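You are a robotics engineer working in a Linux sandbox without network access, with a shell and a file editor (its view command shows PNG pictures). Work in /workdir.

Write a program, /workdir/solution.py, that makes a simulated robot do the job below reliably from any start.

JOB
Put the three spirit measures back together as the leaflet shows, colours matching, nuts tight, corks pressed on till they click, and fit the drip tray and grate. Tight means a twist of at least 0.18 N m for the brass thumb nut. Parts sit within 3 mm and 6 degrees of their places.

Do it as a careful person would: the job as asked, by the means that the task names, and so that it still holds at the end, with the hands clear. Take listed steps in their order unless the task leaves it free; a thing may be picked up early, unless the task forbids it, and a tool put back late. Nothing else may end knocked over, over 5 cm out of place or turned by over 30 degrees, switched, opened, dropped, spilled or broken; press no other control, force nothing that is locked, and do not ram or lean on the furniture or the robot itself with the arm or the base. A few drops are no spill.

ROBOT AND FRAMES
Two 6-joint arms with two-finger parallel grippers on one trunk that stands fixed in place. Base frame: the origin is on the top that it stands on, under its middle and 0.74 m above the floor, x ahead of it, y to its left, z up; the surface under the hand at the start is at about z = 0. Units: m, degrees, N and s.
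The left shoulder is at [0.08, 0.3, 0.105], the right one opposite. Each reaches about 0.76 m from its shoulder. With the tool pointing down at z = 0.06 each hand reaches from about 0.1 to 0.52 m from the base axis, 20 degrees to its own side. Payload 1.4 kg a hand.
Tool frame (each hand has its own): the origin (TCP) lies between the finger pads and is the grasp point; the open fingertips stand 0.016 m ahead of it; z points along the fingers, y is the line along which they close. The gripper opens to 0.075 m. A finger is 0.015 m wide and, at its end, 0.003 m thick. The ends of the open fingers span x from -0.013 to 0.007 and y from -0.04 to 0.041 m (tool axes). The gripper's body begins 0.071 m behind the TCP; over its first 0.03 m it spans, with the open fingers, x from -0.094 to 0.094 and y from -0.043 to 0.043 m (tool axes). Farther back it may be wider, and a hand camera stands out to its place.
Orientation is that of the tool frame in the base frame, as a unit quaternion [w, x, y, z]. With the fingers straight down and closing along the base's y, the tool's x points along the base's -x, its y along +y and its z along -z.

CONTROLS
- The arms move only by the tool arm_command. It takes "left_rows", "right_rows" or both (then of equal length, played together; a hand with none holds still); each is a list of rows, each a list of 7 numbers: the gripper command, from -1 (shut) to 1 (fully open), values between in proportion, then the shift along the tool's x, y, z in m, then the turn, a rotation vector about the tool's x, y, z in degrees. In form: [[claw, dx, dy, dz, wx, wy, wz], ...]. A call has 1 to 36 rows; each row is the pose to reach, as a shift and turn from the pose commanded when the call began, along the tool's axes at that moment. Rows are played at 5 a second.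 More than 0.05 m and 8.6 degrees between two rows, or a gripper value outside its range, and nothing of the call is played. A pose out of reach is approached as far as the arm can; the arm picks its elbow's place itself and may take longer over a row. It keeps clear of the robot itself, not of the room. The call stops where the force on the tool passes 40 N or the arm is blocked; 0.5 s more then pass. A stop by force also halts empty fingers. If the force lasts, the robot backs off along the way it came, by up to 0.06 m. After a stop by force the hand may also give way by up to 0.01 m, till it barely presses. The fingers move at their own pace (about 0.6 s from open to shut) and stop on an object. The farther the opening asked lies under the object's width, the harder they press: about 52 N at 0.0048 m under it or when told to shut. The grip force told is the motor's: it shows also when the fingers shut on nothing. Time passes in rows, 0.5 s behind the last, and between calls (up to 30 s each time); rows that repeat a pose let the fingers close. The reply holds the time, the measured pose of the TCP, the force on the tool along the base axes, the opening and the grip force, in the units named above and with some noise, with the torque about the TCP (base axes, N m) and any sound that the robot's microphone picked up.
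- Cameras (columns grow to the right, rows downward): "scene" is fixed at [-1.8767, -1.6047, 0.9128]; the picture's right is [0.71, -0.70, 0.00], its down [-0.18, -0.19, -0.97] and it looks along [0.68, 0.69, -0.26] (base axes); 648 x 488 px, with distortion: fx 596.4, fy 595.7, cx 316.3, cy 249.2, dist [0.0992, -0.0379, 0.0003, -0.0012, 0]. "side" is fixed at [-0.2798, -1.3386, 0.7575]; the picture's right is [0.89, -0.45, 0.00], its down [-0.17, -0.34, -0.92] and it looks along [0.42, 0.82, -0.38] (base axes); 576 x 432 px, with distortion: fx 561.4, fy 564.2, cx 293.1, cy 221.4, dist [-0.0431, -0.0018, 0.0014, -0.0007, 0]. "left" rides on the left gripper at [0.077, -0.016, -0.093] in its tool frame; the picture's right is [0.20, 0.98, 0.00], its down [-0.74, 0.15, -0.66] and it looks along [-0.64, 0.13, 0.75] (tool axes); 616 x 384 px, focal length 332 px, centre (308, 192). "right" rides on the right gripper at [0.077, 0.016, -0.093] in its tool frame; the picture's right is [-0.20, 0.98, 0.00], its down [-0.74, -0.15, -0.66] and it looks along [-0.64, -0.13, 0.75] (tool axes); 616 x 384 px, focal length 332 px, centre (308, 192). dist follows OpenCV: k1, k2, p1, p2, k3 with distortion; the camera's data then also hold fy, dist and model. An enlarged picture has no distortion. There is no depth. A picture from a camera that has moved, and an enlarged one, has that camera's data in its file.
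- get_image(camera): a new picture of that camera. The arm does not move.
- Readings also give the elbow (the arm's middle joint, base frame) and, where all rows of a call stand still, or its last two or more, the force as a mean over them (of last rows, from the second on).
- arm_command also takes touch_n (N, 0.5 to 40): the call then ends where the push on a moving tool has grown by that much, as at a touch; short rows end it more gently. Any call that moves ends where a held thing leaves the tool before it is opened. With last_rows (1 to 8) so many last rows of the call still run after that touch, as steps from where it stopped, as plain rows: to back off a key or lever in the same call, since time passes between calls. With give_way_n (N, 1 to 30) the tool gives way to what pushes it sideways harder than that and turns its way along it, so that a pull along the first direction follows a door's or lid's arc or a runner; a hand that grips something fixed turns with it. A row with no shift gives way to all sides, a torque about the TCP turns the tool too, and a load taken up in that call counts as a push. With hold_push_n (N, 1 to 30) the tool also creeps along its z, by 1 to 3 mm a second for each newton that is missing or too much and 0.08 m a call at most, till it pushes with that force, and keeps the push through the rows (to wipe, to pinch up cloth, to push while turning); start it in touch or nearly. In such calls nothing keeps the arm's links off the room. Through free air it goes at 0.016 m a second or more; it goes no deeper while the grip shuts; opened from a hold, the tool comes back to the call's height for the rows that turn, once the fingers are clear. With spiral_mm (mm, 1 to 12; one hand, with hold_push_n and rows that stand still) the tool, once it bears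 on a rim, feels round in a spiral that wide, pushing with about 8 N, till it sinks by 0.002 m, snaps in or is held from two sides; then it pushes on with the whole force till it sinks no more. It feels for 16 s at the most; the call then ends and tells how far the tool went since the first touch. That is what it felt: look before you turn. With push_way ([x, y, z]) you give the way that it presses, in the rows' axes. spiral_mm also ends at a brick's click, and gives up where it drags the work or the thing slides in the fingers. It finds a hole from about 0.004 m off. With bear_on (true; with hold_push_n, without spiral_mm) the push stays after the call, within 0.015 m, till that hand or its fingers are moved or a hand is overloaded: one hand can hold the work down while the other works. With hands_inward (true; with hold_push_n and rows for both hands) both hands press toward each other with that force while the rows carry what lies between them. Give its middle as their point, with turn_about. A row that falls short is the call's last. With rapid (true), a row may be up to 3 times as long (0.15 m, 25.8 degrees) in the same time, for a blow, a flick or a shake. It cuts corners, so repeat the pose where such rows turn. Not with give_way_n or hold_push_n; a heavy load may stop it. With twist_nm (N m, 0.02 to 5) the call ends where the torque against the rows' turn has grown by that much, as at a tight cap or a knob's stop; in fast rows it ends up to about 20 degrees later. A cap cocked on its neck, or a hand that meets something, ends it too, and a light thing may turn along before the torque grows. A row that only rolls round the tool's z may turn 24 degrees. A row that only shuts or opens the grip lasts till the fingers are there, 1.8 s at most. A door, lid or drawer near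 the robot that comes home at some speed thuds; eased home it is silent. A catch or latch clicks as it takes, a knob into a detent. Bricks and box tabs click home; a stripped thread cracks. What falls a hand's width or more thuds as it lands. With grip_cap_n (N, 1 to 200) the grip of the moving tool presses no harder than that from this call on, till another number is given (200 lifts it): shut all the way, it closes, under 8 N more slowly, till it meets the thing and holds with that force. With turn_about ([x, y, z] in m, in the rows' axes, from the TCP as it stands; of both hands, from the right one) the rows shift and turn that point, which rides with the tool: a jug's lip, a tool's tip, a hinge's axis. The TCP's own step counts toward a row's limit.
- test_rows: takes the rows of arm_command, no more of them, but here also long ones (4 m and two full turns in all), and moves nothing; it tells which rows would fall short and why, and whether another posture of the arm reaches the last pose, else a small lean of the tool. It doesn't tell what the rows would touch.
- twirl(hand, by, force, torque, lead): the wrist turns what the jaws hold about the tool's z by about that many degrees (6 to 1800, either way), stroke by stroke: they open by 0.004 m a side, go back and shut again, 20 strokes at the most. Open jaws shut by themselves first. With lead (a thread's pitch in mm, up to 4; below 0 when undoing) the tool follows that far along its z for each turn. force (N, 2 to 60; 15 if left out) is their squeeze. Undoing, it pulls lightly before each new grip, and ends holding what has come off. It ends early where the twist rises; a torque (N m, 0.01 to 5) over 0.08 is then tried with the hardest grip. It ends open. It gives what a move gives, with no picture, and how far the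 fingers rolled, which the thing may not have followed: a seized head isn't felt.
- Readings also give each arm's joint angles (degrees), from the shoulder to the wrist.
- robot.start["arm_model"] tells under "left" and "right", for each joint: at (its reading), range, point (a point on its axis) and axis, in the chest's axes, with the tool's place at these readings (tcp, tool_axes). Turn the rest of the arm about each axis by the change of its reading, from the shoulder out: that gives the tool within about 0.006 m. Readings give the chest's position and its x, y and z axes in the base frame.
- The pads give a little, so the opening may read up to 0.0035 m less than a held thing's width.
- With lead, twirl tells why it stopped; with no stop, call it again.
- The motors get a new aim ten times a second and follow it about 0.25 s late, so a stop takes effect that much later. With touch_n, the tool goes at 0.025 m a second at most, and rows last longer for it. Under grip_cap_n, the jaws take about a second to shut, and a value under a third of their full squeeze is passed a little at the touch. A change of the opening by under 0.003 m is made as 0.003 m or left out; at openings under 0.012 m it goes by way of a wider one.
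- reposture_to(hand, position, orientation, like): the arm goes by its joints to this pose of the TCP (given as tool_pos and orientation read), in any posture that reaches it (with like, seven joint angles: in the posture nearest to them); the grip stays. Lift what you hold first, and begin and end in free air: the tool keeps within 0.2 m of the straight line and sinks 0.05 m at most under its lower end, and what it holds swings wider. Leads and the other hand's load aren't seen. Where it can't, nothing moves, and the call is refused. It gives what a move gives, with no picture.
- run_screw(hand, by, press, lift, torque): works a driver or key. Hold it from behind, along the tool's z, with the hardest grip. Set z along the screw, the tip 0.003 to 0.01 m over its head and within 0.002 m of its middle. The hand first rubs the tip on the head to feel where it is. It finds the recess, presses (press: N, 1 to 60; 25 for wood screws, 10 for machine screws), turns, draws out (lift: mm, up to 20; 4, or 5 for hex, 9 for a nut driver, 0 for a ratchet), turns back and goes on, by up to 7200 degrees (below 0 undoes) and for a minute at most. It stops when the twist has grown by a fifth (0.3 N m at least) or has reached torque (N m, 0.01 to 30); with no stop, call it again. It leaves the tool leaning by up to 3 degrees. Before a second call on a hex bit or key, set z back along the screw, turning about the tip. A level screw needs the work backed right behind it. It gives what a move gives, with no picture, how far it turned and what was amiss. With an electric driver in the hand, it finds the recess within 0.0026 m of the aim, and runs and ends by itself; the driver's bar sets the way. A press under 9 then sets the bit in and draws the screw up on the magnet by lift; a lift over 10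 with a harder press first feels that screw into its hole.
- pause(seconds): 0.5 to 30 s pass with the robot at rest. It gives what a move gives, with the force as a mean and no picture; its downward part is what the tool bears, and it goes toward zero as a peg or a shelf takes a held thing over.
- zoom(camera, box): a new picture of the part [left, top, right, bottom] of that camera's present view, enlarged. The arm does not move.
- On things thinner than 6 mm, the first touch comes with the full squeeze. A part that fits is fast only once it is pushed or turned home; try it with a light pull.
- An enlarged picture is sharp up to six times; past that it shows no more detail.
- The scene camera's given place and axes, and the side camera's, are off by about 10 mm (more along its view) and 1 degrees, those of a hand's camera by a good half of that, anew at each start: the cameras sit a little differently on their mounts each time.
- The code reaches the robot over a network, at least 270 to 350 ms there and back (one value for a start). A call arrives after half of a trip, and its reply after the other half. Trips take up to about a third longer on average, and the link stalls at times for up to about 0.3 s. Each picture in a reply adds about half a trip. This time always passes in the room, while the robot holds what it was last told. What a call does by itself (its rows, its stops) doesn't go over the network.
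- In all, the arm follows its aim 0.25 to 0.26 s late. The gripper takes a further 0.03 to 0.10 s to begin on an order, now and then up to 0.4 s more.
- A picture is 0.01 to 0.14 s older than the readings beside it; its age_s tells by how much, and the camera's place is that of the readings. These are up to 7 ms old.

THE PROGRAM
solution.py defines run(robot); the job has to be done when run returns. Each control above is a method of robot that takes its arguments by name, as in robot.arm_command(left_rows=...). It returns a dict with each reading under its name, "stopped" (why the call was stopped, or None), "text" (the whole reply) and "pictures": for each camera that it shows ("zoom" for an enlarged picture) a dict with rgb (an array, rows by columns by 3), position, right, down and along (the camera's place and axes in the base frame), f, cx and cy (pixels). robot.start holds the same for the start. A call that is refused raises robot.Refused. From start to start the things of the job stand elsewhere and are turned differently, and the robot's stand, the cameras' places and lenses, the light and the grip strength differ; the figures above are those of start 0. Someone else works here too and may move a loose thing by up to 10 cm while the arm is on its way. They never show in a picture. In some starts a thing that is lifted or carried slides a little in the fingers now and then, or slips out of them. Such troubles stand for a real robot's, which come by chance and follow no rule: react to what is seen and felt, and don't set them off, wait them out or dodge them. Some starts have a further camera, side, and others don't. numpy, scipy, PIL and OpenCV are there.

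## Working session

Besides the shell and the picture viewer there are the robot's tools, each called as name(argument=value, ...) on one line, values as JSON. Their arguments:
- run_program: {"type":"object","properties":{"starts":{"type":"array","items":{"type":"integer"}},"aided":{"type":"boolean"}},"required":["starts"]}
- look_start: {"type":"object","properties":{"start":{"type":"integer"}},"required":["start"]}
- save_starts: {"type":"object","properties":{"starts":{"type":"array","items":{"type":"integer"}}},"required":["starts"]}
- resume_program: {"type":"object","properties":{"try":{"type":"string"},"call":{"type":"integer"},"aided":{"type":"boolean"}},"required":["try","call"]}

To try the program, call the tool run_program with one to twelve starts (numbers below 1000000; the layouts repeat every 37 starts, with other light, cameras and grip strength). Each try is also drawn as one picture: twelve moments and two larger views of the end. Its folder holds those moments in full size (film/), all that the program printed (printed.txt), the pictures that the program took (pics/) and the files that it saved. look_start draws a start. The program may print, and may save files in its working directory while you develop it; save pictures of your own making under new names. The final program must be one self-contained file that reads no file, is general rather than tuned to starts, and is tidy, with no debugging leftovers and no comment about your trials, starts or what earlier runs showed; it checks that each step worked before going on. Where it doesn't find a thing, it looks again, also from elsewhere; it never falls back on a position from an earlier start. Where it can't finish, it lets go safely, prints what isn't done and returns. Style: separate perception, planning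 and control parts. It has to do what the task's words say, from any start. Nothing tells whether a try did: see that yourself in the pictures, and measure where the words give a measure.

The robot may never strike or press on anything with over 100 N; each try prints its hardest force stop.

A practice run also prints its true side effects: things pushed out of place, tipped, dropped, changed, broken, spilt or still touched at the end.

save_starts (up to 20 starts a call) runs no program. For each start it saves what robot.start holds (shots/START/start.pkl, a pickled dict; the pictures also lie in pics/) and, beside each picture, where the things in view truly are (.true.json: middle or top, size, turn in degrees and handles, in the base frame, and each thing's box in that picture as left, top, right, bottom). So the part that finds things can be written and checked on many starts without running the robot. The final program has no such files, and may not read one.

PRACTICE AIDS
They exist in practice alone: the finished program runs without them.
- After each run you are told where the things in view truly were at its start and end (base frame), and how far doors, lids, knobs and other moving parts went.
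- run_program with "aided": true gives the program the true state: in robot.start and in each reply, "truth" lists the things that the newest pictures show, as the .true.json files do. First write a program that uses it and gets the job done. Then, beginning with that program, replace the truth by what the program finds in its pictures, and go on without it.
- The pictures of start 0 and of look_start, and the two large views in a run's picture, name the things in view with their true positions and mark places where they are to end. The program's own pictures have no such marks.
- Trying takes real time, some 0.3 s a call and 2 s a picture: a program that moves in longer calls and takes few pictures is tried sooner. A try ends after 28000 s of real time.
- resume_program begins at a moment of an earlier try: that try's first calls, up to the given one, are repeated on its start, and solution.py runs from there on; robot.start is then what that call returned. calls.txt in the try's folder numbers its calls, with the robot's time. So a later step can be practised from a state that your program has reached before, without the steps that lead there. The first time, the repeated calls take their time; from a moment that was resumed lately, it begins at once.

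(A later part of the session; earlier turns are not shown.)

```bash
cd /workdir; cat src/things.py src/calib.py
```

```text
# ---------------------------------------------------------------- the things of the job
# Station frame: the origin is on the table under the green rod, x points to the back, y to the red rod.

COLOURS = ('red', 'green', 'yellow')
ROD_Y = {'red': 0.085, 'green': 0.0, 'yellow': -0.085}
ROD_TOP = {'red': 0.1893, 'green': 0.2033, 'yellow': 0.2233}
PIN_LENGTH, THREAD_LENGTH = 0.0245, 0.01
PLATE_LOW, PLATE_HIGH = (-0.102, -0.1342, 0.0), (0.039, 0.1342, 0.0056)
BEAM_LOW, BEAM_HIGH = (-0.0276, -0.1243, 0.0534), (0.0276, 0.1243, 0.078)
SEAT_RADIUS, SEAT_TOP = 0.01524, 0.0944
RIB_TOP, TRAY_X = 0.0097, -0.0698
CORNERS = ((1, 1), (1, -1), (-1, -1), (-1, 1))


def rod_shape(colour):
    top = ROD_TOP[colour]
    thread = top - PIN_LENGTH - THREAD_LENGTH
    shape = Shape()
    shape.cylinder(SEAT_RADIUS, BEAM_HIGH[2], 0.0911, rims=(0.5, 1))
    shape.circle(0.0134, SEAT_TOP)
    shape.posts.append((0, 0, 0.0134, 0.0911, SEAT_TOP))
    shape.cylinder(0.00397, SEAT_TOP, thread, rims=(0, 0), step=0.0025)
    shape.cylinder(0.00394, thread, top - PIN_LENGTH, rims=(0, 0), weight=0.5)
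    shape.cylinder(0.0028, top - 0.023, top - 0.0013, rims=(0, 0.5), step=0.0015)
    shape.circle(0.002, top)
    return shape


def base_shape():
    """The station with nothing on it."""
    shape = Shape()
    shape.box(PLATE_LOW, PLATE_HIGH, weight=0)
    (front, right, _), (back, left, top) = PLATE_LOW, PLATE_HIGH
    for x in (front, back):
        shape.line((x, right + 0.008, top), (x, left - 0.008, top), step=0.006)
    shape.box(BEAM_LOW, BEAM_HIGH, rounding=0.0016, step=0.004)
    for side in (1, -1):
        shape.line((front + 0.008, side * left, top), (back - 0.008, side * left, top), step=0.004)
        shape.box((-0.02, side * 0.11 - 0.008, 0), (0.02, side * 0.11 + 0.008, BEAM_LOW[2]), weight=0)
        for x, y, half in ((TRAY_X, 0.113, (0.014, 0.0017)), (-0.1003, 0.075, (0.0017, 0.014)),
                           (-0.0393, 0.075, (0.0017, 0.014))):
            middle = np.array([x, side * y])
            shape.box((*middle - half, top), (*middle + half, RIB_TOP), step=0.0042)
    for colour, y in ROD_Y.items():
        shape.include(rod_shape(colour), np.array([0, y, 0]))
        shape.outline([(-0.0282, y + 0.019 + i * 0.0082, 0.0654 + j * 0.00745) for i, j in CORNERS])
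        shape.line((-0.028, y, 0.0613), (-0.046, y, 0.0613), 0.0039)
        shape.box((-0.052, y - 0.003, 0.0466), (-0.027, y + 0.003, 0.0646), weight=0)
    return shape


# Fingers, in the tool frame, with y counted outward from the pad.
FINGER_EDGES = np.array([
    [[3.3, 0, 16], [-7.4, 0, 16.1]], [[-7.4, 0, 16.1], [-23.7, 0, -2.1]], [[3.3, 0, 16], [3.6, 2.2, 16.5]],
    [[3.6, 3.1, 15.6], [3.8, 7.7, -11.3]], [[3.8, 7.7, -11.3], [2.3, 13.1, -22.6]]]) / 1000
FINGER_HULLS = [np.array(corners) / 1000 for corners in (
    [[3.5, 0, 16.5], [-7.5, 0, 16.5], [3.6, 3.2, 16.5], [-7.5, 3.2, 16.5],
     [3.8, 0, -11], [3.8, 7.8, -11], [-32, 0, -11], [-32, 7.8, -11]],
    [[3.8, 0, -11], [3.8, 7.8, -11], [-32, 0, -11], [-32, 7.8, -11],
     [3.8, 2, -70], [3.8, 25, -70], [0, 27, -48], [-85, 2, -70], [-85, 25, -70]])]
PALM_HULL = corners_of((-0.094, -0.045, -0.1), (0.007, 0.045, -0.068))
FINGER_TIP = np.array([[0.0033, 0, 0.016], [-0.0074, 0, 0.016]])
FULL_OPENING = 0.075


def fingers_shape(gap):
    shape = Shape()
    for side in (1, -1):
        for a, b in (FINGER_EDGES + (0, gap / 2, 0)) * (1, side, 1):
            shape.line(a, b, step=0.0015)
    return shape


def nominal_mount(hand):
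    """The hand camera's pose in the tool frame, as built."""
    side = side_of(hand)
    right, along = unit([-0.2022 * side, 0.9793, 0]), unit([-0.6428, -0.1327 * side, 0.7545])
    return Pose((0.0775, 0.016 * side, -0.0935), np.c_[right, np.cross(along, right), along])


class Kind:
    """A sort of part. Its frame stands in the middle of its foot, z up as it sits when fitted.

    grasps are tool poses in that frame, symmetries the poses in which the part looks the same, and rests the
    ways it can lie on the table. It is held by a place 'width' wide, with 'squeeze' newtons."""

    def __init__(self, name, colour, shape, half_size, height, width, squeeze, grasps, symmetries, rests):
        self.name, self.colour, self.shape, self.half_size, self.height = name, colour, shape, np.array(half_size), height
        self.width, self.squeeze, self.rests = width, squeeze, rests
        self.grasps, self.symmetries = Pose.stack(grasps), Pose.stack(symmetries)
        self.round = half_size[0] == half_size[1]
        self.middle = np.array([0, 0, height / 2])
        around = np.radians(np.arange(0, 360, 30 if self.round else 90) + 45)
        rim = np.c_[np.cos(around), np.sin(around)] * half_size * (1.04 if self.round else 2 ** 0.5)
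        self.hull = np.array([(x, y, z) for x, y in rim for z in (0, height)])
        cells = [max(1, round(size / 0.016)) for size in (2 * half_size[0], 2 * half_size[1], height)]
        grid = itertools.product(*[(np.arange(n) + 0.5) / n - 0.5 for n in cells])
        self.cells = np.array([c for c in grid if not self.round or np.hypot(*c[:2]) < 0.4]) * (*2 * self.half_size, height)
        self.cells += self.middle
        self.cell_radius = min(0.011, 0.7 * height)

    def width_in(self, grasp):
        """How wide the part is between the fingers, for a tool pose in its frame or an array of them."""
        return np.where(np.abs(grasp.R[..., 2, 1]) > 0.7, self.height, self.width)


def grasp_at(point, heading, lean, floor, depth=0.009):
    """The tool with the given point between its pads, raised where its tips would reach below 'floor'."""
    tool = Pose(point, tool_axes(heading, lean)) @ Pose((0.003, 0, -depth))
    return tool.raised(max(0.0, floor - (tool @ FINGER_TIP)[:, 2].min()))


def round_kind(name, colour, profile, rings, squeeze, hold, floor, depth=0.009, reversible=True, more_grasps=()):
    radius, height = np.max(profile, axis=0)
    grasps = [grasp_at((0, 0, hold), 0, lean, floor, depth) for lean in LEANS] + list(more_grasps)
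    turned_over = Pose((0, 0, height), about(1, np.pi))
    spins = [Pose(R=about(2, spin)) for spin in np.radians(np.arange(0, 360, 10))]
    rests = [Pose(), Pose((-height / 2, 0, radius), about(1, np.pi / 2))] + [turned_over] * (not reversible)
    return Kind(name, colour, Shape().turned(profile, rings), (radius, radius), height, 2 * radius, squeeze, grasps,
                spins, rests)


def drum_kind(name, colour, radius, height, chamfer, hole, squeeze, floor):
    low, high = chamfer, height - chamfer
    rings = [(radius, low, 1), (radius, high, 1), (radius - chamfer, height, 0.4), (radius - chamfer, 0, 0.4),
             (hole, height, 1), (hole, 0, 1)]
    profile = [(radius - chamfer, 0), (radius, low), (radius, high), (radius - chamfer, height)]
    return round_kind(name, colour, profile, rings, squeeze, height / 2, floor)


def tube_kind(colour, height):
    radius = 0.01955
    rings = [(radius, z, weight) for edge, weight in ((0, 0.3), (BAND[0], 1), (BAND[1], 1)) for z in (edge, height - edge)]
    return round_kind(colour + ' tube', colour, [(radius, 0), (radius, height)], rings, 20, height - 0.028, 0.01, depth=0.005)


def head_kind(colour):
    profile = [(0.015, 0), (0.015, 0.002), (0.0152, 0.004), (0.0152, 0.0075), (0.02145, 0.0075), (0.02145, 0.0194), (0.0209, 0.02)]
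    rings = [(0.02145, 0.0075, 1), (0.02145, 0.0194, 1), (0.0209, 0.02, 0.4), (0.00555, 0.02, 1), (0.0145, 0, 0.3)]
    return round_kind(colour + ' head', colour, profile, rings, 30, 0.0135, 0.005, reversible=False)


def cork_kind():
    profile = [(0.0112, 0), (0.01155, 0.0174), (0.0089, 0.0298)]
    rings = [(0.0112, 0, 1), (0.01155, 0.0174, 0.5), (0.0089, 0.0298, 1), (0.0042, 0, 1), (0.0028, 0.0298, 1)]
    by_ends = [Pose((0, 0, 0.0149), about(0, turn)) @ Pose((0.003, 0, -0.009)) for turn in (np.pi / 2, -np.pi / 2)]
    return round_kind('cork', 'tan', profile, rings, 200, 0.011, 0.002, reversible=False, more_grasps=by_ends)


def long_kind(name, shape, half_size, height, width, holds, floor):
    """Each hold is a point and the heading of the thin wall or the edges that are pinched there."""
    grasps = [grasp_at(point, heading + turn, lean, floor) for point, heading in holds for turn in (0, np.pi)
              for lean in np.radians(np.arange(-60, 61, 10))]
    return Kind(name, None, shape, half_size, height, width, 200, grasps, [Pose(), Pose(R=about(2, np.pi))], [Pose()])


def tray_kind():
    shape = Shape()
    shape.box((-0.0272, -0.11, 0), (0.0272, 0.11, 0.0173), rounding=0.0013, step=0.004)
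    shape.outline([(0.025 * i, 0.1072 * j, 0.0173) for i, j in CORNERS], step=0.004, weight=0.3)
    holds = [((-0.026, y, 0.013), np.pi / 2) for y in np.arange(-3, 4) * 0.025] + [((-0.004, y, 0.013), 0) for y in (0.1087, -0.1087)]
    return long_kind('tray', shape, (0.0272, 0.11), 0.0173, 0.003, holds, 0.0065)


def grate_kind():
    shape = Shape()
    for x in np.arange(-2, 3) * 0.01018:
        shape.box((x - 0.00255, -0.1055, 0.01), (x + 0.00255, 0.1055, 0.0128), weight=0)
        shape.outline([(x + 0.00255 * i, 0.1055 * j, 0.0128) for i, j in CORNERS], step=0.005)
    for y in (0.042, -0.042):
        shape.box((-0.0015, y - 0.0118, 0.0128), (0.0015, y + 0.0118, 0.026), step=0.002)
    return long_kind('grate', shape, (0.023, 0.1055), 0.026, 0.024, [((0, 0.042, 0.021), 0)], 0.0148)


SPIGOT, TRAY_FLOOR, GRATE_LEGS = 0.007, 0.003, 0.01
NUT_REST, CORK_GAP = 0.008, 0.0053      # a loose nut over its head; a pressed cork over its nut
PITCH = 0.00125
BAND = (0.0112, 0.0158)         # of a tube, from either end
LEANS = np.radians(np.arange(-175, 181, 5))
RING = drum_kind('ring', 'orange', 0.02205, 0.008, 0.0005, 0.0157, 8, 0.001)
FLOAT = drum_kind('float', 'blue', 0.0105, 0.0171, 0.0006, 0.00585, 25, 0.003)
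NUT = drum_kind('nut', 'yellow', 0.0133, 0.012, 0.0004, 0.0053, 25, 0.0025)
TUBES = {colour: tube_kind(colour, height) for colour, height in zip(COLOURS, (0.055, 0.069, 0.089))}
HEADS = {colour: head_kind(colour) for colour in COLOURS}
CORK, TRAY, GRATE = cork_kind(), tray_kind(), grate_kind()
NEEDED = {**dict.fromkeys((RING, FLOAT, NUT, CORK), 3), **dict.fromkeys((*TUBES.values(), *HEADS.values(), TRAY, GRATE), 1)}

# The leaflet's steps. A place is the colour of a rod, or the front of the station.
STEPS = [(kinds[colour] if isinstance(kinds, dict) else kinds, colour)
         for kinds in (RING, FLOAT, TUBES, HEADS, NUT, CORK) for colour in COLOURS] + [(TRAY, 'front'), (GRATE, 'front')]


def goal_of(kind, place):
    """Where a part belongs, in the station's frame."""
    if not kind.round:
        return Pose((TRAY_X, 0, PLATE_HIGH[2] + TRAY_FLOOR * (kind is GRATE)))
    stack = [RING, TUBES[place], HEADS[place], NUT, CORK]
    feet = np.cumsum([BEAM_HIGH[2], RING.height, stack[1].height - SPIGOT, stack[2].height, NUT.height + CORK_GAP])
    return Pose((0, ROD_Y[place], SEAT_TOP if kind is FLOAT else feet[stack.index(kind)]))


# ---------------------------------------------------------------- perception: where the hands truly are

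def gravity_torques(hand, q):
    """Roughly what the arm's weight puts on each joint (N m)."""
    (shoulder, elbow, wrist, swing, tcp), axes = arm_frames(hand, q)
    masses = [((shoulder + elbow) / 2, 1.3), ((elbow + wrist) / 2, 1.3), (swing + axes[3] @ (0, 0, 0.04), 0.4),
              (tcp + axes[4] @ (-0.04, 0, -0.115), 0.9)]
    pitch = axes[0][:, 1]
    joints = [(shoulder, pitch, 0), (elbow, pitch, 1), (wrist, pitch, 2), (swing, axes[3][:, 2], 3),
              (swing, axes[4][:, 2], 3)]
    return np.array([0.0] + [9.81 * np.cross(UP, sum(m * (c - place) for c, m in masses[first:])) @ axis
                             for place, axis, first in joints])


class Calibration:
    """A Kalman filter for the station's place and for how the links stray from the joint readings.

    Each joint has an offset, a give under gravity, a play, and a part that holds for the present posture only."""

    LOCAL = np.radians([0.2, 0.25, 0.25, 0.35, 0.35, 0.35])
    SPREAD = np.r_[np.radians([1, 1, 1, 2.5, 2.5, 2.5, 0, 0.15, 0.15, 0.7, 0.7, 0.7, 0, 0, 0, 0.3, 0.3, 0.3]), LOCAL]
    FIT_NOISE = np.diag([0.00015] * 3 + [0.001] * 3) ** 2

    def __init__(self):
        size = len(self.SPREAD)
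        self.slots = {hand: 3 + size * i + np.arange(size) for i, hand in enumerate(HANDS)}
        self.state = np.zeros(3 + 2 * size)
        self.covariance = np.diag(np.r_[0.02, 0.02, 0.06, self.SPREAD, self.SPREAD] ** 2)
        self.mounts = {hand: nominal_mount(hand) for hand in HANDS}

    @property
    def station(self):
        return Pose((*self.state[:2], 0), about(2, self.state[2]))

    def place_station(self, pose):
        self.state[:3] = (*pose.p[:2], heading_of(pose.R[:, 0]))

    @staticmethod
    def terms(hand, q):
        load = gravity_torques(hand, q)
        return np.hstack([np.eye(6), np.diag(load), np.diag(np.tanh(load / 0.1)), np.eye(6)])

    def stray(self, hand, q):
        return self.terms(hand, q) @ self.state[self.slots[hand]]

    def tool(self, hand, reading):
        return forward(hand, reading + self.stray(hand, reading))

    def camera(self, hand, reading):
        return self.tool(hand, reading) @ self.mounts[hand]

    def moved(self, hand, distance):
        """The farther the hand has gone, the less of the last posture's own error is left."""
        local, kept = self.slots[hand][-6:], np.exp(-distance / 0.25)
        self.state[local] *= kept
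        self.covariance[local] *= kept
        self.covariance[:, local] *= kept
        self.covariance[local, local] += (1 - kept ** 2) * self.LOCAL ** 2

    def apparent_shift(self, hand, reading, pivot):
        """How each entry of the state shifts and turns the station about the pivot, as this camera sees it."""
        effect = np.zeros((6, len(self.state)))
        effect[0, 0] = effect[1, 1] = effect[5, 2] = 1
        effect[:3, 2] = np.cross(UP, pivot - self.station.p)
        joints = jacobian(hand, reading)
        joints[:3] += np.cross(joints[3:].T, pivot - forward(hand, reading).p).T
        effect[:, self.slots[hand]] = -joints @ self.terms(hand, reading)
        return effect

    def spread(self, hand, reading, pivot):
        effect = self.apparent_shift(hand, reading, pivot)
        return effect @ self.covariance @ effect.T + self.FIT_NOISE

    def learn(self, hand, reading, fit):
        """Takes in a fit of the station that was made with this filter's station as guess and its spread."""
        spread = self.spread(hand, reading, fit.pivot)
        gain = self.covariance @ self.apparent_shift(hand, reading, fit.pivot).T @ np.linalg.inv(spread)
        self.state += gain @ fit.pose.offset_from(self.station, fit.pivot)
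        self.covariance -= gain @ (spread - np.linalg.inv(np.linalg.inv(spread) + fit.information)) @ gain.T


def fit_mount(hand, pictures):
    """Where the camera sits on the hand, from pictures of the open fingers that are set in the tool frame."""
    mount, shape = nominal_mount(hand), fingers_shape(FULL_OPENING)
    spread = [0.005] * 3 + [0.004] * 3
    fits = [fit_shape(pictures, shape, Pose(), spread, mount.p, reach=0.014, starts=[Pose(mount.R[:, 2] * depth)], blur=0.001)
            for depth in (-0.008, -0.004, 0.0, 0.004, 0.008)]
    best = max(fits, key=lambda fit: fit.support)
    return best.pose.inv() @ mount if best.support > 0.55 else None
```

```bash
cd /workdir; cat src/find.py
```

```text
# ---------------------------------------------------------------- perception: finding things on the table
# A tint is log(red / green) and log(blue / green); pictures carry it as the difference from the table's.

GREY = np.array([0.17, 0.11])
HUES = {'red': (-19, 15), 'orange': (-49, -19), 'tan': (-67, -49), 'yellow': (-105, -67),
        'green': (-165, -125), 'blue': (105, 155)}
BAND_TINTS = {'red': unit([1.1, 0.0]), 'green': unit([-0.56, -0.42]), 'yellow': unit([0.37, -0.97])}
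OPAQUE = [RING, FLOAT, NUT, CORK, *HEADS.values()]
RESTING = np.array([0.01, 0.01, 0.004, 0.015, 0.015, 0.25])      # how far a part may lie from where it was spotted


def tint_of(rgb):
    tone = np.log(cv2.GaussianBlur(np.asarray(rgb, np.float32), (0, 0), 1.0) + 5)
    return tone[..., 0:3:2] - tone[..., 1:2]


def table_tint(rgb):
    """The commonest greenish tint of a picture."""
    tints, middle = tint_of(rgb).reshape(-1, 2), np.array([-0.14, -0.12], np.float32)
    for radius in (0.12, 0.09, 0.06):
        middle = np.median(tints[np.linalg.norm(tints - middle, axis=1) < radius], axis=0)
    return middle


def bare_mask(picture):
    return (np.linalg.norm(picture.tint, axis=2) < 0.085) & (picture.blocked == 0)


def has_colour(tints, colour):
    red, blue = np.moveaxis(tints - GREY, -1, 0)
    hue, (low, high) = np.degrees(np.arctan2(blue, red)), HUES[colour]
    return (hue > low) & (hue <= high) & (np.hypot(red, blue) > (0.33 if colour == 'green' else 0.2))


def disc(radius):
    return cv2.getStructuringElement(cv2.MORPH_ELLIPSE, (2 * radius + 1, 2 * radius + 1))


class Part:
    """A part as it was seen; the larger 'trust', the better the sighting; 'sure' after a close look."""

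    def __init__(self, kind, pose, trust=1.0):
        self.kind, self.pose, self.trust, self.sure = kind, pose, trust, False

    @property
    def middle(self):
        return self.pose @ self.kind.middle

    @property
    def upright(self):
        return abs(self.pose.R[2, 2]) > 0.7

    def at_rest(self):
        """The same part in the nearest way of resting on a level top."""
        rest = max(self.kind.rests, key=lambda rest: -abs(rest.R[2, 2] - self.pose.R[2, 2]))
        if self.kind.round:
            yaw = 0.0 if self.upright else heading_of(self.pose.R[:, 2])
        else:
            yaw = heading_of(self.pose.R[:, 0])
        R = about(2, yaw) @ rest.R
        return Part(self.kind, Pose(self.middle - R @ self.kind.middle, R), self.trust)


def relatives(kind):
    """The kinds that this one may be mistaken for from afar."""
    if kind in TUBES.values():
        return list(TUBES.values())
    return [other for other in OPAQUE + [TRAY, GRATE] if other.colour == kind.colour]


def within_reach(point):
    return 0.06 < min(np.linalg.norm((point - base)[:2]) for base in ARM_BASE.values()) < 0.72


def turned_about(pose, pivot, degrees):
    return [pose.nudged(np.r_[0, 0, 0, 0, 0, np.radians(turn)], pivot) for turn in degrees]


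def resting(rest, point, yaw=0.0):
    return Pose((point[0], point[1], 0), about(2, yaw)) @ rest


def resting_at(picture, pixel, kind, rest, yaw=0.0):
    """The pose of a part on the table whose middle shows at that pixel."""
    return resting(rest, picture.on_level(pixel, (rest @ kind.middle)[2]), yaw)


def ways_to_rest(kind, step=np.pi / 6):
    """Each rest with the yaws that look different."""
    lying = [(rest, np.arange(0, 2 * np.pi, step) if abs(rest.R[2, 2]) < 0.5 else [0.0]) for rest in kind.rests]
    return [(rest, yaw) for rest, yaws in lying for yaw in yaws]


def tints_at(picture, points):
    """The tints at those of the points that show."""
    pixels = picture.project(points)
    return picture.sample(picture.tint, pixels[None])[0][picture.shows(pixels)]


def band_share(picture, kind, pose):
    """From 0 to 1: how clearly the near side of a tube shows bands of its colour in their places."""
    around = heading_of(pose.inv() @ picture.camera.p) + np.linspace(-1.0, 1.0, 11)
    ring = np.c_[np.cos(around), np.sin(around), 0 * around] * kind.half_size[0]
    shares = []
    for z in (np.mean(BAND), kind.height - np.mean(BAND)):
        band, below, above = (tints_at(picture, pose @ (ring + (z + dz) * UP)) for dz in (0, -0.008, 0.008))
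        if min(len(band), len(below), len(above)) > 2:
            contrast = np.median(band, axis=0) - np.median(np.vstack([below, above]), axis=0)
            shares.append(np.clip((3 * contrast @ BAND_TINTS[kind.colour] - 2 * np.linalg.norm(contrast)) / 0.06, 0, 1))
    return np.mean(shares) if shares else 0.0


def colour_share(picture, kind, pose):
    """From 0 to 1: how much of an opaque part shows its colour."""
    tints = tints_at(picture, pose @ (kind.middle + (kind.hull - kind.middle) * (0.8, 0.8, 0.5)))
    return min(1.0, has_colour(tints, kind.colour).mean() / 0.6) if len(tints) else 0.0


def outline_mask(picture, kind, pose, grow=0.0):
    """The pixels that a part covers, when it is grown on all sides."""
    pixels = picture.project(pose @ (kind.hull + grow * unit(kind.hull - kind.middle) + grow * np.sign(kind.hull) * (not kind.round)))
    mask = np.zeros_like(picture.blocked)
    cv2.fillConvexPoly(mask, cv2.convexHull(pixels.clip(-2e4, 2e4).round().astype(np.int32)), 1)
    return (mask > 0) & (picture.blocked == 0)


def lies_free(picture, kind, pose):
    """From 0 to 1: whether there is table round the part, and whether that shows through it if it is a tube."""
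    inside, off_table = outline_mask(picture, kind, pose), np.linalg.norm(picture.tint, axis=2)
    rim = outline_mask(picture, kind, pose, 0.012) & ~outline_mask(picture, kind, pose, 0.004)
    if not inside.any() or not rim.any():
        return 0.0
    clear = np.mean(off_table[inside] < 0.1)
    return np.clip(min(np.mean(off_table[rim] < 0.085) - 0.5, clear - 0.2 if kind in TUBES.values() else 0.7 - clear) / 0.3, 0, 1)


def likeness(picture, kind, fit):
    """From 0 to 1: how well the fitted part agrees with the picture in edges and in colour."""
    if fit.count < 12 or kind.colour is None:
        return fit.support * (fit.count >= 12)
    return fit.support * (0.5 + 0.5 * (band_share if kind in TUBES.values() else colour_share)(picture, kind, fit.pose))


def fit_part(picture, kind, pose, reach, spread=RESTING, turns=(0,), others=()):
    """The part near that pose; it is sought in one picture and then fitted to the others as well."""
    middle = pose @ kind.middle
    fit = fit_shape([picture, *others], kind.shape, pose, spread, middle, reach, turned_about(pose, middle, turns), 0.0012)
    return Part(kind, fit.pose, likeness(picture, kind, fit))


def identify(picture, part, kinds):
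    """Of those kinds, the one that explains a close picture of a spotted part best, with its pose."""
    def attempts(kind, rest):
        if not kind.round:
            return [fit_part(picture, kind, part.pose, 0.025, turns=range(-6, 7, 2))]
        lying = abs(rest.R[2, 2]) < 0.5
        return [fit_part(picture, kind, resting(rest, part.middle, yaw), 0.02 + kind.height / 4, turns=range(-40, 41, 10) if lying else (0,))
                for yaw in np.arange(4 if lying else 1) * np.pi / 2]

    options = [option for kind in kinds for option in attempts(kind, kind.rests[kind is CORK])]
    if max(option.trust for option in options) < 0.72:
        options += [option for kind in kinds for rest in kind.rests if rest is not kind.rests[kind is CORK]
                    for option in attempts(kind, rest)]
    return max(options, key=lambda option: option.trust).at_rest()


def seek_over(picture, kind, goal, highest):
    """The part that has been left at its goal, or hangs over it, up to so high and perhaps askew."""
    spread = [0.003, 0.003, 0.01, 0.2, 0.2, 0.05] if kind.round else [0.01, 0.01, 0.006, 0.1, 0.05, 0.05]
    options = []
    for height in np.arange(0, highest, 0.012):
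        level = goal.raised(height)
        middle = level @ kind.middle
        askew = [level.nudged(np.r_[0, 0, 0, tilt * np.cos(way), tilt * np.sin(way), 0], middle)
                 for tilt in (0.2, 0.4) for way in np.arange(8) * np.pi / 4]
        for starts in ([level], askew if kind.round else turned_about(level, middle, range(-8, 9, 2))):
            fit = fit_shape([picture], kind.shape, level, spread, middle, 0.008 if kind.round else 0.02, starts, 0.0012)
            options.append(Part(kind, fit.pose, likeness(picture, kind, fit)))
    return max(options, key=lambda part: part.trust)


def opaque_parts(picture):
    """The coloured parts that lie free in the picture, told apart by hue and outline."""
    bare, found = bare_mask(picture), []
    for colour in HUES:
        mask = cv2.morphologyEx(has_colour(picture.tint, colour).astype(np.uint8), cv2.MORPH_OPEN, disc(1))
        for contour in cv2.findContours(mask, cv2.RETR_EXTERNAL, cv2.CHAIN_APPROX_NONE)[0]:
            outline = cv2.convexHull(contour)[:, 0].astype(np.float32)
            moments = cv2.moments(outline)
            if moments['m00'] < 40:
                continue
            pixel = np.array([moments['m10'], moments['m01']]) / moments['m00']
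            outward = unit(contour[:, 0] - pixel)
            around = contour[:, 0] + 5 * outward
            if picture.ray(pixel)[2] > -0.3 or picture.shows(around).mean() < 0.8:
                continue
            if picture.sample(bare.astype(np.uint8), around[None]).mean() < 0.4:
                continue
            options = []
            for kind in (kind for kind in OPAQUE if kind.colour == colour):
                for rest, yaw in ways_to_rest(kind):
                    pose = resting_at(picture, pixel, kind, rest, yaw)
                    model = cv2.convexHull(picture.project(pose @ kind.hull).astype(np.float32))
                    shared = cv2.intersectConvexConvex(outline, model)[0]
                    overlap = shared / (moments['m00'] + cv2.contourArea(model) - shared)
                    usual = rest is kind.rests[kind is CORK]
                    options.append(Part(kind, pose, overlap - 0.08 * (not usual)))
            found.append(max(options, key=lambda part: part.trust))
    return [part for part in found if part.trust > 0.62 and within_reach(part.middle)]


def tube_parts(picture, kinds, toppled):
    """The tubes of those kinds in the picture: fine lines on the table that fit a tube's outline and bands."""
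    detail = np.linalg.norm(cv2.GaussianBlur(picture.tone, (0, 0), 0.6) - cv2.GaussianBlur(picture.tone, (0, 0), 2.5), axis=2)
    solid = ((np.linalg.norm(picture.tint, axis=2) > 0.1) | (picture.blocked > 0)).astype(np.uint8)
    free = cv2.dilate(cv2.morphologyEx(solid, cv2.MORPH_OPEN, disc(4)), disc(5)) == 0
    if not free.any():
        return []
    size = 0.012 * picture.f / picture.camera.p[2]
    lines = cv2.GaussianBlur(np.minimum(detail - np.median(detail[free]), 0.04) * free, (0, 0), size)
    v, u = np.nonzero((lines == cv2.dilate(lines, disc(int(size)))) & (lines > 0.004))
    found = []
    for pixel in np.c_[u, v][np.argsort(-lines[v, u])][:8]:
        if picture.ray(pixel)[2] < -0.4 and within_reach(picture.on_level(pixel, 0.03)):
            options = [fit_part(picture, kind, resting_at(picture, pixel, kind, Pose()), 0.025) for kind in kinds]
            options += [fit_part(picture, kind, resting_at(picture, pixel, kind, kind.rests[1], yaw), 0.03, turns=range(-25, 26, 10))
                        for kind in kinds if toppled for yaw in np.arange(3) * np.pi / 3]
            found.append(max(options, key=lambda part: part.trust))
            found[-1].trust *= lies_free(picture, found[-1].kind, found[-1].pose)
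    return [part for part in found if part.trust > 0.2]


class Ground:
    """The table from above, put together from pictures: where it was seen bare, and where only covered."""

    def __init__(self, frame, low, high, step):
        self.frame, self.low, self.step = frame, np.array(low), step
        x, y = np.meshgrid(np.arange(low[0], high[0], step), np.arange(low[1], high[1], step), indexing='ij')
        self.points = frame @ np.stack([x, y, 0 * x], axis=-1)
        self.bare, self.grey = np.zeros((2,) + x.shape, bool)

    def take_in(self, pictures):
        for picture in pictures:
            pixels = picture.project(self.points)
            shown, tint = picture.shows(pixels), picture.sample(picture.tint, pixels)
            self.bare |= shown & (np.linalg.norm(tint, axis=2) < 0.085)
            self.grey |= shown & (np.linalg.norm(tint - GREY, axis=2) < 0.14)
        self.grey &= ~self.bare

    def cells(self, points):
        index = np.round(((self.frame.inv() @ points)[..., :2] - self.low) / self.step).astype(int)
        return tuple(np.moveaxis(np.clip(index, 0, np.subtract(self.bare.shape, 1)), -1, 0))

    def near(self, point, radius):
        return np.linalg.norm(self.points[..., :2] - point[:2], axis=2) < radius

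    def slabs(self, half_size, count):
        """The likeliest poses of a grey rectangle that has bare table round it, the best first."""
        margin = int((np.hypot(*half_size) + 0.03) / self.step)
        x, y = np.mgrid[-margin:margin + 1, -margin:margin + 1] * self.step
        grey, bare = self.grey.astype(np.float32), self.bare.astype(np.float32)
        yaws, scores = np.radians(np.arange(0, 180, 4)), []
        for yaw in yaws:
            out = np.maximum(np.abs(x * np.cos(yaw) + y * np.sin(yaw)) - half_size[0],
                             np.abs(y * np.cos(yaw) - x * np.sin(yaw)) - half_size[1])
            inside, rim = ((mask / mask.sum()).astype(np.float32) for mask in (out < -0.006, (out > 0.004) & (out < 0.022)))
            scores.append(np.minimum(cv2.filter2D(grey - bare, -1, inside), cv2.filter2D(bare - grey, -1, rim) + 0.15))
        best, poses = np.max(scores, axis=0), []
        for base in ARM_BASE.values():
            best[self.near(base, 0.09)] = -1
        while len(poses) < count and best.max() > 0.3:
            cell = np.unravel_index(best.argmax(), best.shape)
            poses.append(Pose(self.points[cell], about(2, yaws[np.argmax([score[cell] for score in scores])])))
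            best[self.near(self.points[cell], 0.1)] = -1
        return poses


def clearest(pictures, points, count):
    """The pictures that show the points best."""
    def merit(picture):
        return picture.shows(picture.project(points)).mean() - 0.5 * np.linalg.norm(picture.camera.p - points.mean(0))
    return sorted(pictures, key=merit, reverse=True)[:count]


def ground_of(pictures):
    ground = Ground(Pose(), (-0.3, -0.85), (0.85, 0.85), 0.005)
    ground.take_in(pictures)
    return ground


def find_station(pictures):
    """How well the station fits one hand's pictures, and its pose in them."""
    middle, half = np.add(PLATE_LOW, PLATE_HIGH) / 2 * (1, 1, 0), np.subtract(PLATE_HIGH, PLATE_LOW)[:2] / 2
    shape, found = base_shape(), [(0.0, None)]
    for slab in ground_of(pictures).slabs(half, 2):
        for pose in turned_about(slab @ Pose(-middle), slab.p, (0, 180)):
            for picture in clearest(pictures, pose @ shape.rows[::20, :3], 2):
                fit = fit_shape([picture], shape, pose, [0.03, 0.03, 0.02, 0.06, 0.06, 0.3], reach=0.04, blur=0.006,
                                starts=turned_about(pose, slab.p, range(-20, 21, 4)))
                found.append((fit.support * min(1, fit.count / 400), fit.pose))
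    return max(found, key=lambda pair: pair[0])


def long_parts(pictures):
    """The tray and the grate, as far as the pictures show them."""
    found = []
    for slab in ground_of(pictures).slabs((0.025, 0.108), 4):
        for picture in clearest(pictures, slab @ (TRAY.cells * (1.3, 1.1, 1)), 2):
            part = max((fit_part(picture, kind, slab, 0.02, turns=range(-8, 9, 2)) for kind in (TRAY, GRATE)),
                       key=lambda part: part.trust)
            shown = picture.shows(picture.project(part.pose @ part.kind.cells)).mean()
            part.trust *= shown * lies_free(picture, part.kind, part.pose)
            found.append(part)
    return [part for part in found if part.trust > 0.45]


class Room:
    """What stands on and behind the table besides the job's things, as a field of distances.

    Whatever hides the table is taken to rise steeply from its front edge; behind the table stands the wall."""

    STEP, STEEPNESS, LOW_THING = 0.01, 3.3, 0.03

    def __init__(self, station):
        self.ground = Ground(station, (-0.9, -1.1), (0.7, 1.2), self.STEP)
        self.known, self.height, self.field = np.zeros_like(self.ground.bare), None, None
        self.known[self.ground.cells(station @ np.mgrid[-0.1:0.09:0.02, -0.14:0.15:0.02, 0:1].reshape(3, -1).T)] = True

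    def take_in(self, pictures, parts):
        ground = self.ground
        ground.take_in(pictures)
        for part in parts:
            self.known[ground.cells(part.pose @ part.kind.cells)] = True
        clear = ndimage.binary_opening(ground.bare, disc(1)) | ndimage.binary_dilation(self.known, disc(3))
        for point in (np.zeros(3), *ARM_BASE.values()):
            clear |= ground.near(point, 0.13)
        row = np.arange(len(clear))[:, None]
        last_clear = np.maximum.accumulate(np.where(clear, row, -1), axis=0)
        height = np.where(last_clear < 0, 0, (row - last_clear) * self.STEP * self.STEEPNESS)
        self.height = np.maximum(ndimage.grey_opening(height, size=(1, 6)), height.clip(None, self.LOW_THING))
        back = last_clear[-1]
        self.height[int(np.median(back[back > np.percentile(back, 90) - 8])):] = 1
        free = (np.arange(70) + 0.5) * self.STEP > self.height[..., None]
        self.field = ((ndimage.distance_transform_edt(free) - 0.7) * self.STEP).astype(np.float32)

    def distance(self, points):
        cells = (self.ground.frame.inv() @ points - (*self.ground.low, self.STEP / 2)) / self.STEP
        return ndimage.map_coordinates(self.field, cells.T, order=1, mode='nearest')
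```

```bash
cd /workdir; cat src/scene.py src/coll.py
```

```text
# ---------------------------------------------------------------- perception: what is where

KIT_RADIUS = 0.64           # farther from the station, things belong to other jobs


def overlap(one, other):
    """Whether two sightings claim the same place."""
    if one.kind.round and other.kind.round:
        return np.linalg.norm((one.middle - other.middle)[:2]) < 0.03
    a, b = ((part.pose @ part.kind.cells)[:, :2] for part in (one, other))
    return np.linalg.norm(a[:, None] - b, axis=2).min() < 0.008


def is_gone(picture, part):
    """Whether the picture shows bare table where an opaque part was."""
    shown = picture.shows(picture.project(part.pose @ part.kind.hull)).mean()
    if part.kind in TUBES.values() or shown < (1 if part.kind.round else 0.5):
        return False
    return bare_mask(picture)[outline_mask(picture, part.kind, part.pose, 0.004)].mean() > 0.95


class Scene:
    """The station with what is fitted to it, the loose parts and the room."""

    def __init__(self):
        self.calibration = Calibration()
        self.fitted = []                # kind, place
        self.loose = []
        self.dismissed = []             # sightings that a close look did not bear out
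        self.fallen = set()             # kinds that may lie toppled
        self.tray_offset = Pose()
        self.room = None

    @property
    def station(self):
        return self.calibration.station

    def goal(self, kind, place):
        return self.station @ goal_of(kind, place) @ (self.tray_offset if kind is GRATE else Pose())

    def station_shape(self):
        shape = base_shape()
        for kind, place in self.fitted:
            shape.include(kind.shape, goal_of(kind, place).p, weight=0.35)
        return shape

    def locate_station(self, pictures, pivot=None):
        """Fits the station to pictures from one posture, learns from that and corrects their cameras."""
        calibration, hand, reading = self.calibration, pictures[0].hand, pictures[0].reading
        pivot = self.station @ (0, 0, 0.1) if pivot is None else pivot
        spread, shape = calibration.spread(hand, reading, pivot), self.station_shape()
        doubt = np.sqrt(np.diag(spread))
        turns = (0, -3, 3, -6, 6) if doubt[5] > 0.025 else (0,)
        fit = fit_shape(pictures, shape, self.station, spread, pivot, min(0.08, 3 * doubt[:3].max() + 0.002),
                        turned_about(self.station, pivot, turns), np.clip(doubt[:3].max(), 0.0015, 0.006))
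        found = fit.support > (0.5 if doubt[:3].max() > 0.005 else 0.45) and fit.count > 40
        note('  station', hand, 'doubt', doubt[:3] * 1000, 'shift', fit.pose.offset_from(self.station, pivot) * np.repeat((1000, 57.3), 3), round(fit.support, 2), fit.count)
        if found:
            calibration.learn(hand, reading, fit)
            self.correct(pictures)
        return found

    def correct(self, pictures):
        for picture in pictures:
            picture.camera = self.calibration.camera(picture.hand, picture.reading)

    def on_station(self, point):
        local = (self.station.inv() @ point)[:2]
        return (local > PLATE_LOW[:2]).all() and (local < PLATE_HIGH[:2]).all()

    def without_station(self, picture):
        """A copy of the picture in which the station and the trunk count as hidden."""
        rods = [corners_of((-0.005, y - 0.005, 0.07), (0.005, y + 0.005, ROD_TOP[colour])) for colour, y in ROD_Y.items()]
        bodies = [corners_of(PLATE_LOW, PLATE_HIGH), corners_of(BEAM_LOW, BEAM_HIGH), *rods]
        bodies += [goal_of(kind, place) @ kind.hull for kind, place in self.fitted]
        return picture.without(corners_of((-0.035, -0.035, 0), (0.035, 0.035, 0.1)), *(self.station @ body for body in bodies))

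    def missing(self, kinds):
        """Those of the kinds of which not all parts are fitted or have been seen from near."""
        known = [kind for kind, _ in self.fitted] + [part.kind for part in self.loose if part.sure]
        return [kind for kind in kinds if known.count(kind) < NEEDED[kind]]

    def sightings_in(self, pictures):
        tubes, found = self.missing(TUBES.values()), []
        for picture in pictures:
            for part in opaque_parts(picture) + (tube_parts(picture, tubes, self.fallen & set(tubes)) if tubes else []):
                part.trust *= min(1.0, 0.4 / np.linalg.norm(part.middle - picture.camera.p))
                found.append(part)
        for hand in {picture.hand for picture in pictures if self.missing((TRAY, GRATE))}:
            found += long_parts([picture for picture in pictures if picture.hand == hand])
        return [part.at_rest() for part in found
                if not self.on_station(part.middle) and np.linalg.norm(part.middle - self.station.p) < KIT_RADIUS
                and not any(overlap(part, other) and other.kind in relatives(part.kind) for other in self.dismissed)]

    def take_in(self, pictures):
        """Brings the list of loose parts up to date with wide pictures."""
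        pictures = [self.without_station(picture) for picture in pictures]
        self.loose = [part for part in self.loose if not any(is_gone(picture, part) for picture in pictures)]
        fresh = []
        for part in sorted(self.sightings_in(pictures), key=lambda part: -part.trust):
            same = [other for other in self.loose if other.sure and overlap(part, other)]
            if not same and not any(overlap(part, other) for other in fresh):
                fresh.append(part)
        self.loose = fresh + [part for part in self.loose if not any(overlap(part, other) for other in fresh)]

    def confirm(self, part):
        """Takes in a part that was seen from near. With all tubes known, other sightings of tubes were false."""
        part.sure = True
        self.loose = [other for other in self.loose if not overlap(part, other)] + [part]
        if not self.missing(TUBES.values()):
            self.loose = [other for other in self.loose if other.sure or other.kind not in TUBES.values()]

    def candidates(self, kind):
        """The loose parts that are or may be of this kind, the likeliest first."""
        parts = [part for part in self.loose if part.kind is kind or part.kind in relatives(kind) and not part.sure]
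        return sorted(parts, key=lambda part: (part.kind is not kind, 0.5 * np.linalg.norm(part.middle - self.station.p) - part.trust))

    def offset(self, part, place):
        """A part's pose in the frame of its place; of its symmetries, the least turned."""
        poses = self.goal(part.kind, place).inv() @ part.pose @ part.kind.symmetries
        return poses[np.trace(poses.R, axis1=1, axis2=2).argmax()]

    def misfit(self, part, place):
        """How far a part is from its place: sideways and in height (m), and how much it is tilted (radians)."""
        offset, points = self.offset(part, place), part.kind.middle[None] if part.kind.round else part.kind.hull[::2]
        miss = offset @ points - points
        return np.linalg.norm(miss[:, :2], axis=1).max(), miss[:, 2].max(), np.arccos(offset.R[2, 2].clip(-1, 1))

    def sits_right(self, part, place):
        """Whether a part is in its place; a nut or a cork may still have to be driven home."""
        aside, over, tilt = self.misfit(part, place)
        spare = 0.009 if part.kind in (NUT, CORK) else 0.0
        return aside < 0.0032 and -0.004 < over < 0.003 + spare and tilt < np.radians(9 if spare else 6)

    def accept(self, part, place):
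        """Notes where the tray has come to sit, for that is where the grate has to go."""
        if part.kind is TRAY:
            offset = self.offset(part, place)
            self.tray_offset = Pose(offset.p.clip(-0.0013, 0.0013) * (1, 1, 0), about(2, heading_of(offset.R[:, 0])))


# ---------------------------------------------------------------- planning: room and paths

FINGER_BALLS = np.array([       # x, distance outside the pad, z, radius (tool axes)
    [-0.003, 0.0015, 0.012, 0.004], [-0.005, 0.002, 0.005, 0.005], [-0.012, 0.002, -0.002, 0.005],
    [-0.003, 0.002, -0.003, 0.005], [-0.006, 0.004, -0.013, 0.007], [-0.020, 0.004, -0.015, 0.007],
    [-0.007, 0.008, -0.029, 0.010], [-0.028, 0.008, -0.031, 0.010], [-0.008, 0.011, -0.047, 0.013],
    [-0.032, 0.011, -0.047, 0.013], [-0.052, 0.011, -0.049, 0.013], [-0.009, 0.012, -0.066, 0.015],
    [-0.034, 0.012, -0.066, 0.015], [-0.058, 0.012, -0.066, 0.015], [-0.080, 0.012, -0.070, 0.015]])
BODY_BALLS = np.array(
    [[x, y, -0.086, 0.017] for x in (-0.011, -0.034, -0.057, -0.079) for y in (-0.028, 0.0, 0.028)]
    + [[-0.044, 0.0, z, 0.032] for z in (-0.115, -0.14, -0.166)])
CAMERA_BALLS = np.array([[0.0, 0.003, -0.122, 0.008], [0.02, 0.007, -0.117, 0.008], [0.04, 0.011, -0.112, 0.008],
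                         [0.06, 0.014, -0.107, 0.008], [0.085, 0.018, -0.103, 0.022]])
TRUNK_POSTS = [(0.0, 0.0, 0.049, 0.042), (0.0, 0.0, 0.041, 0.1)]
TRUNK_BALLS = np.array([[-0.37 * z, 0.0, 0.1 + z, 0.026] for z in np.arange(0, 0.45, 0.025)] + [[-0.13, 0.0, 0.63, 0.1]])
ARM_RADIUS = 0.044          # of the base column and the upper arm, as the hand has to respect them
FOLD_LIMIT = np.radians(80)     # of the elbow's angle and 0.45 of the wrist's pitch together


def hand_balls(hand, gap, load=None):
    """Balls (x, y, z, radius) in the tool frame that cover the hand and what it holds."""
    finger = FINGER_BALLS + (0, gap / 2, 0, 0)
    balls = [finger, finger * (1, -1, 1, 1), BODY_BALLS, CAMERA_BALLS * (1, side_of(hand), 1, 1)]
    return np.vstack(balls if load is None else balls + [load])


def arm_balls(hand, q, balls):
    """Centres (n, m, 3) and radii (m) of the hand's balls and of those that cover the arm, for postures (n, 6)."""
    (shoulder, elbow, wrist, swing, tcp), axes = arm_frames(hand, q)
    crook = elbow + axes[2] @ (0.04, 0, 0.06)
    links = [(shoulder + (elbow - shoulder) * t, 0.04) for t in (0.4, 0.6, 0.8, 1.0)]
    links += [(crook + (wrist - crook) * t, 0.036) for t in (0.0, 0.25, 0.5, 0.75, 1.0)]
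    links += [((wrist + swing) / 2, 0.038), (swing + axes[3] @ (0, 0, 0.055), 0.036)]
    centres = np.concatenate([tcp[:, None] + balls[:, :3] @ axes[4].swapaxes(1, 2),
                              np.stack([centre for centre, _ in links], axis=1)], axis=1)
    return centres, np.r_[balls[:, 3], [radius for _, radius in links]]


def own_clearance(hand, q, centres, radii):
    """The least gap between the hand's balls and the arm's own base column and upper arm."""
    places, axes = arm_frames(hand, q)
    along, rel = axes[1][:, None, :, 2], centres - places[0][:, None]
    upper = np.linalg.norm(rel - along * (rel * along).sum(-1, keepdims=True).clip(0, UPPER_ARM[2]), axis=-1)
    rel = centres - ARM_BASE[hand]
    column = np.linalg.norm(rel - UP * rel[..., 2:].clip(None, 0), axis=-1)
    return np.minimum((np.minimum(upper, column) - radii).min(1) - ARM_RADIUS, 0.23 * (FOLD_LIMIT - q[:, 2] - 0.45 * q[:, 3]))


class Obstacles:
    """The room and the upright cylinders, boxes and balls that an arm has to keep clear of."""

    def __init__(self, room=None):
        self.room, self.posts, self.boxes, self.balls = room, list(TRUNK_POSTS), [], TRUNK_BALLS

    def add_post(self, x, y, radius, top):
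        self.posts.append((x, y, radius, top))

    def add_box(self, pose, low, high):
        self.boxes.append((pose, np.add(low, high) / 2, np.subtract(high, low) / 2))

    def distance(self, points):
        """From each point (..., 3) to the nearest obstacle."""
        shape, points = points.shape[:-1], points.reshape(-1, 3).astype(np.float32)
        x, y, radius, top = np.array(self.posts, np.float32).T
        out, up = np.hypot(points[:, :1] - x, points[:, 1:2] - y) - radius, points[:, 2:] - top
        nearest = (np.hypot(out.clip(0), up.clip(0)) + np.maximum(out, up).clip(None, 0)).min(1)
        for pose, middle, half in self.boxes:
            out = np.abs((points - pose.p) @ pose.R - middle) - half
            nearest = np.minimum(nearest, np.linalg.norm(out.clip(0), axis=1) + out.max(1).clip(None, 0))
        centres, radii = self.balls[:, :3].astype(np.float32), self.balls[:, 3].astype(np.float32)
        squared = (points ** 2).sum(1)[:, None] - 2 * points @ centres.T + (centres ** 2).sum(1)
        nearest = np.minimum(nearest, (np.sqrt(squared.clip(0)) - radii).min(1))
        if self.room:
            nearest = np.minimum(nearest, self.room.distance(points))
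        return nearest.reshape(shape)

    def in_view(self, point, eyes, start):
        """How far the lines of sight from the eyes pass the obstacles by, until they are 'start' from the point."""
        shares = np.linspace(start / np.linalg.norm(eyes - point, axis=1), 0.9, 14, axis=1)
        return self.distance(point + (eyes - point)[:, None] * shares[..., None]).min(1)

    def clearance(self, hand, q, balls, table_margin=0.0):
        """The least gap between the arm and the obstacles or the table, for postures (n, 6).

        Near the fingertips the table counts as table_margin farther away, so that they may go down to it."""
        q = np.atleast_2d(q)
        valid = joint_room(q) > 0
        gaps = np.full(len(q), -1.0)
        if valid.any():
            centres, radii = arm_balls(hand, q[valid], balls)
            near_tips = np.r_[balls[:, 2] > -0.035, np.zeros(len(radii) - len(balls), bool)]
            above_table = centres[..., 2] + table_margin * near_tips
            gaps[valid] = np.minimum((np.minimum(self.distance(centres), above_table) - radii).min(1),
                                     own_clearance(hand, q[valid], centres[:, :len(balls)], balls[:, 3]))
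        return gaps


JOINT_LEVER = np.array([0.45, 0.45, 0.35, 0.3, 0.3, 0.25])     # rough travel of the hand (m) per radian


def travel(a, b):
    return np.linalg.norm((np.asarray(b) - a) * JOINT_LEVER, axis=-1)


def plan_path(hand, start, goal, obstacles, balls, margin=0.025):
    """Corners of a joint path from start to goal. Close to its ends it may be as tight as they are."""
    ends = np.clip([start, goal], JOINT_LOW + 1e-3, JOINT_HIGH - 1e-3)
    allowed = np.minimum(obstacles.clearance(hand, ends, balls), margin) - 0.002

    def is_free(a, b):
        q = np.linspace(a, b, int(travel(a, b) / 0.012) + 2)
        need = np.minimum(margin, np.minimum(allowed[0] + 0.15 * travel(ends[0], q), allowed[1] + 0.15 * travel(ends[1], q)))
        return (obstacles.clearance(hand, q, balls) >= need).all()

    def shortened(path):
        kept = [0]
        while kept[-1] < len(path) - 1:
            kept.append(next(j for j in range(len(path) - 1, kept[-1], -1)
                             if j == kept[-1] + 1 or is_free(path[kept[-1]], path[j])))
        return [path[i] for i in kept]

    if is_free(*ends):
        return list(ends)
    random = np.random.default_rng(0)
    middle = ends.mean(0)
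    lifts = [np.radians([0, -s, -e, 0, 0, 0]) for s, e in ((12, 0), (12, 12), (30, 0), (25, 20), (45, 5))]
    routes = [[middle + lift] for lift in lifts] + [[ends[0] + a, ends[1] + b] for a in lifts for b in lifts]
    routes += [[end + lift] for end in ends for lift in lifts]
    for route in sorted(([ends[0], *via, ends[1]] for via in routes), key=lambda r: travel(r[:-1], r[1:]).sum()):
        if all(is_free(a, b) for a, b in zip(route, route[1:])):
            return shortened(route)
    trees = [[[ends[0]]], [[ends[1]]]]
    for attempt in range(1200):
        grown, other = trees[attempt % 2], trees[1 - attempt % 2]
        aim = ends[0] + random.uniform(-0.2, 1.2) * (ends[1] - ends[0]) + random.normal(size=6) * 0.5
        branch = min(grown, key=lambda b: travel(b[-1], aim))
        tip = branch[-1] + (aim - branch[-1]) * min(1, 0.12 / travel(branch[-1], aim))
        if is_free(branch[-1], tip):
            grown.append(branch + [tip])
            link = min(other, key=lambda b: travel(b[-1], tip))
            if is_free(tip, link[-1]):
                path = grown[-1] + link[::-1]
                return shortened(path[::-1] if attempt % 2 else path)
    return None
```

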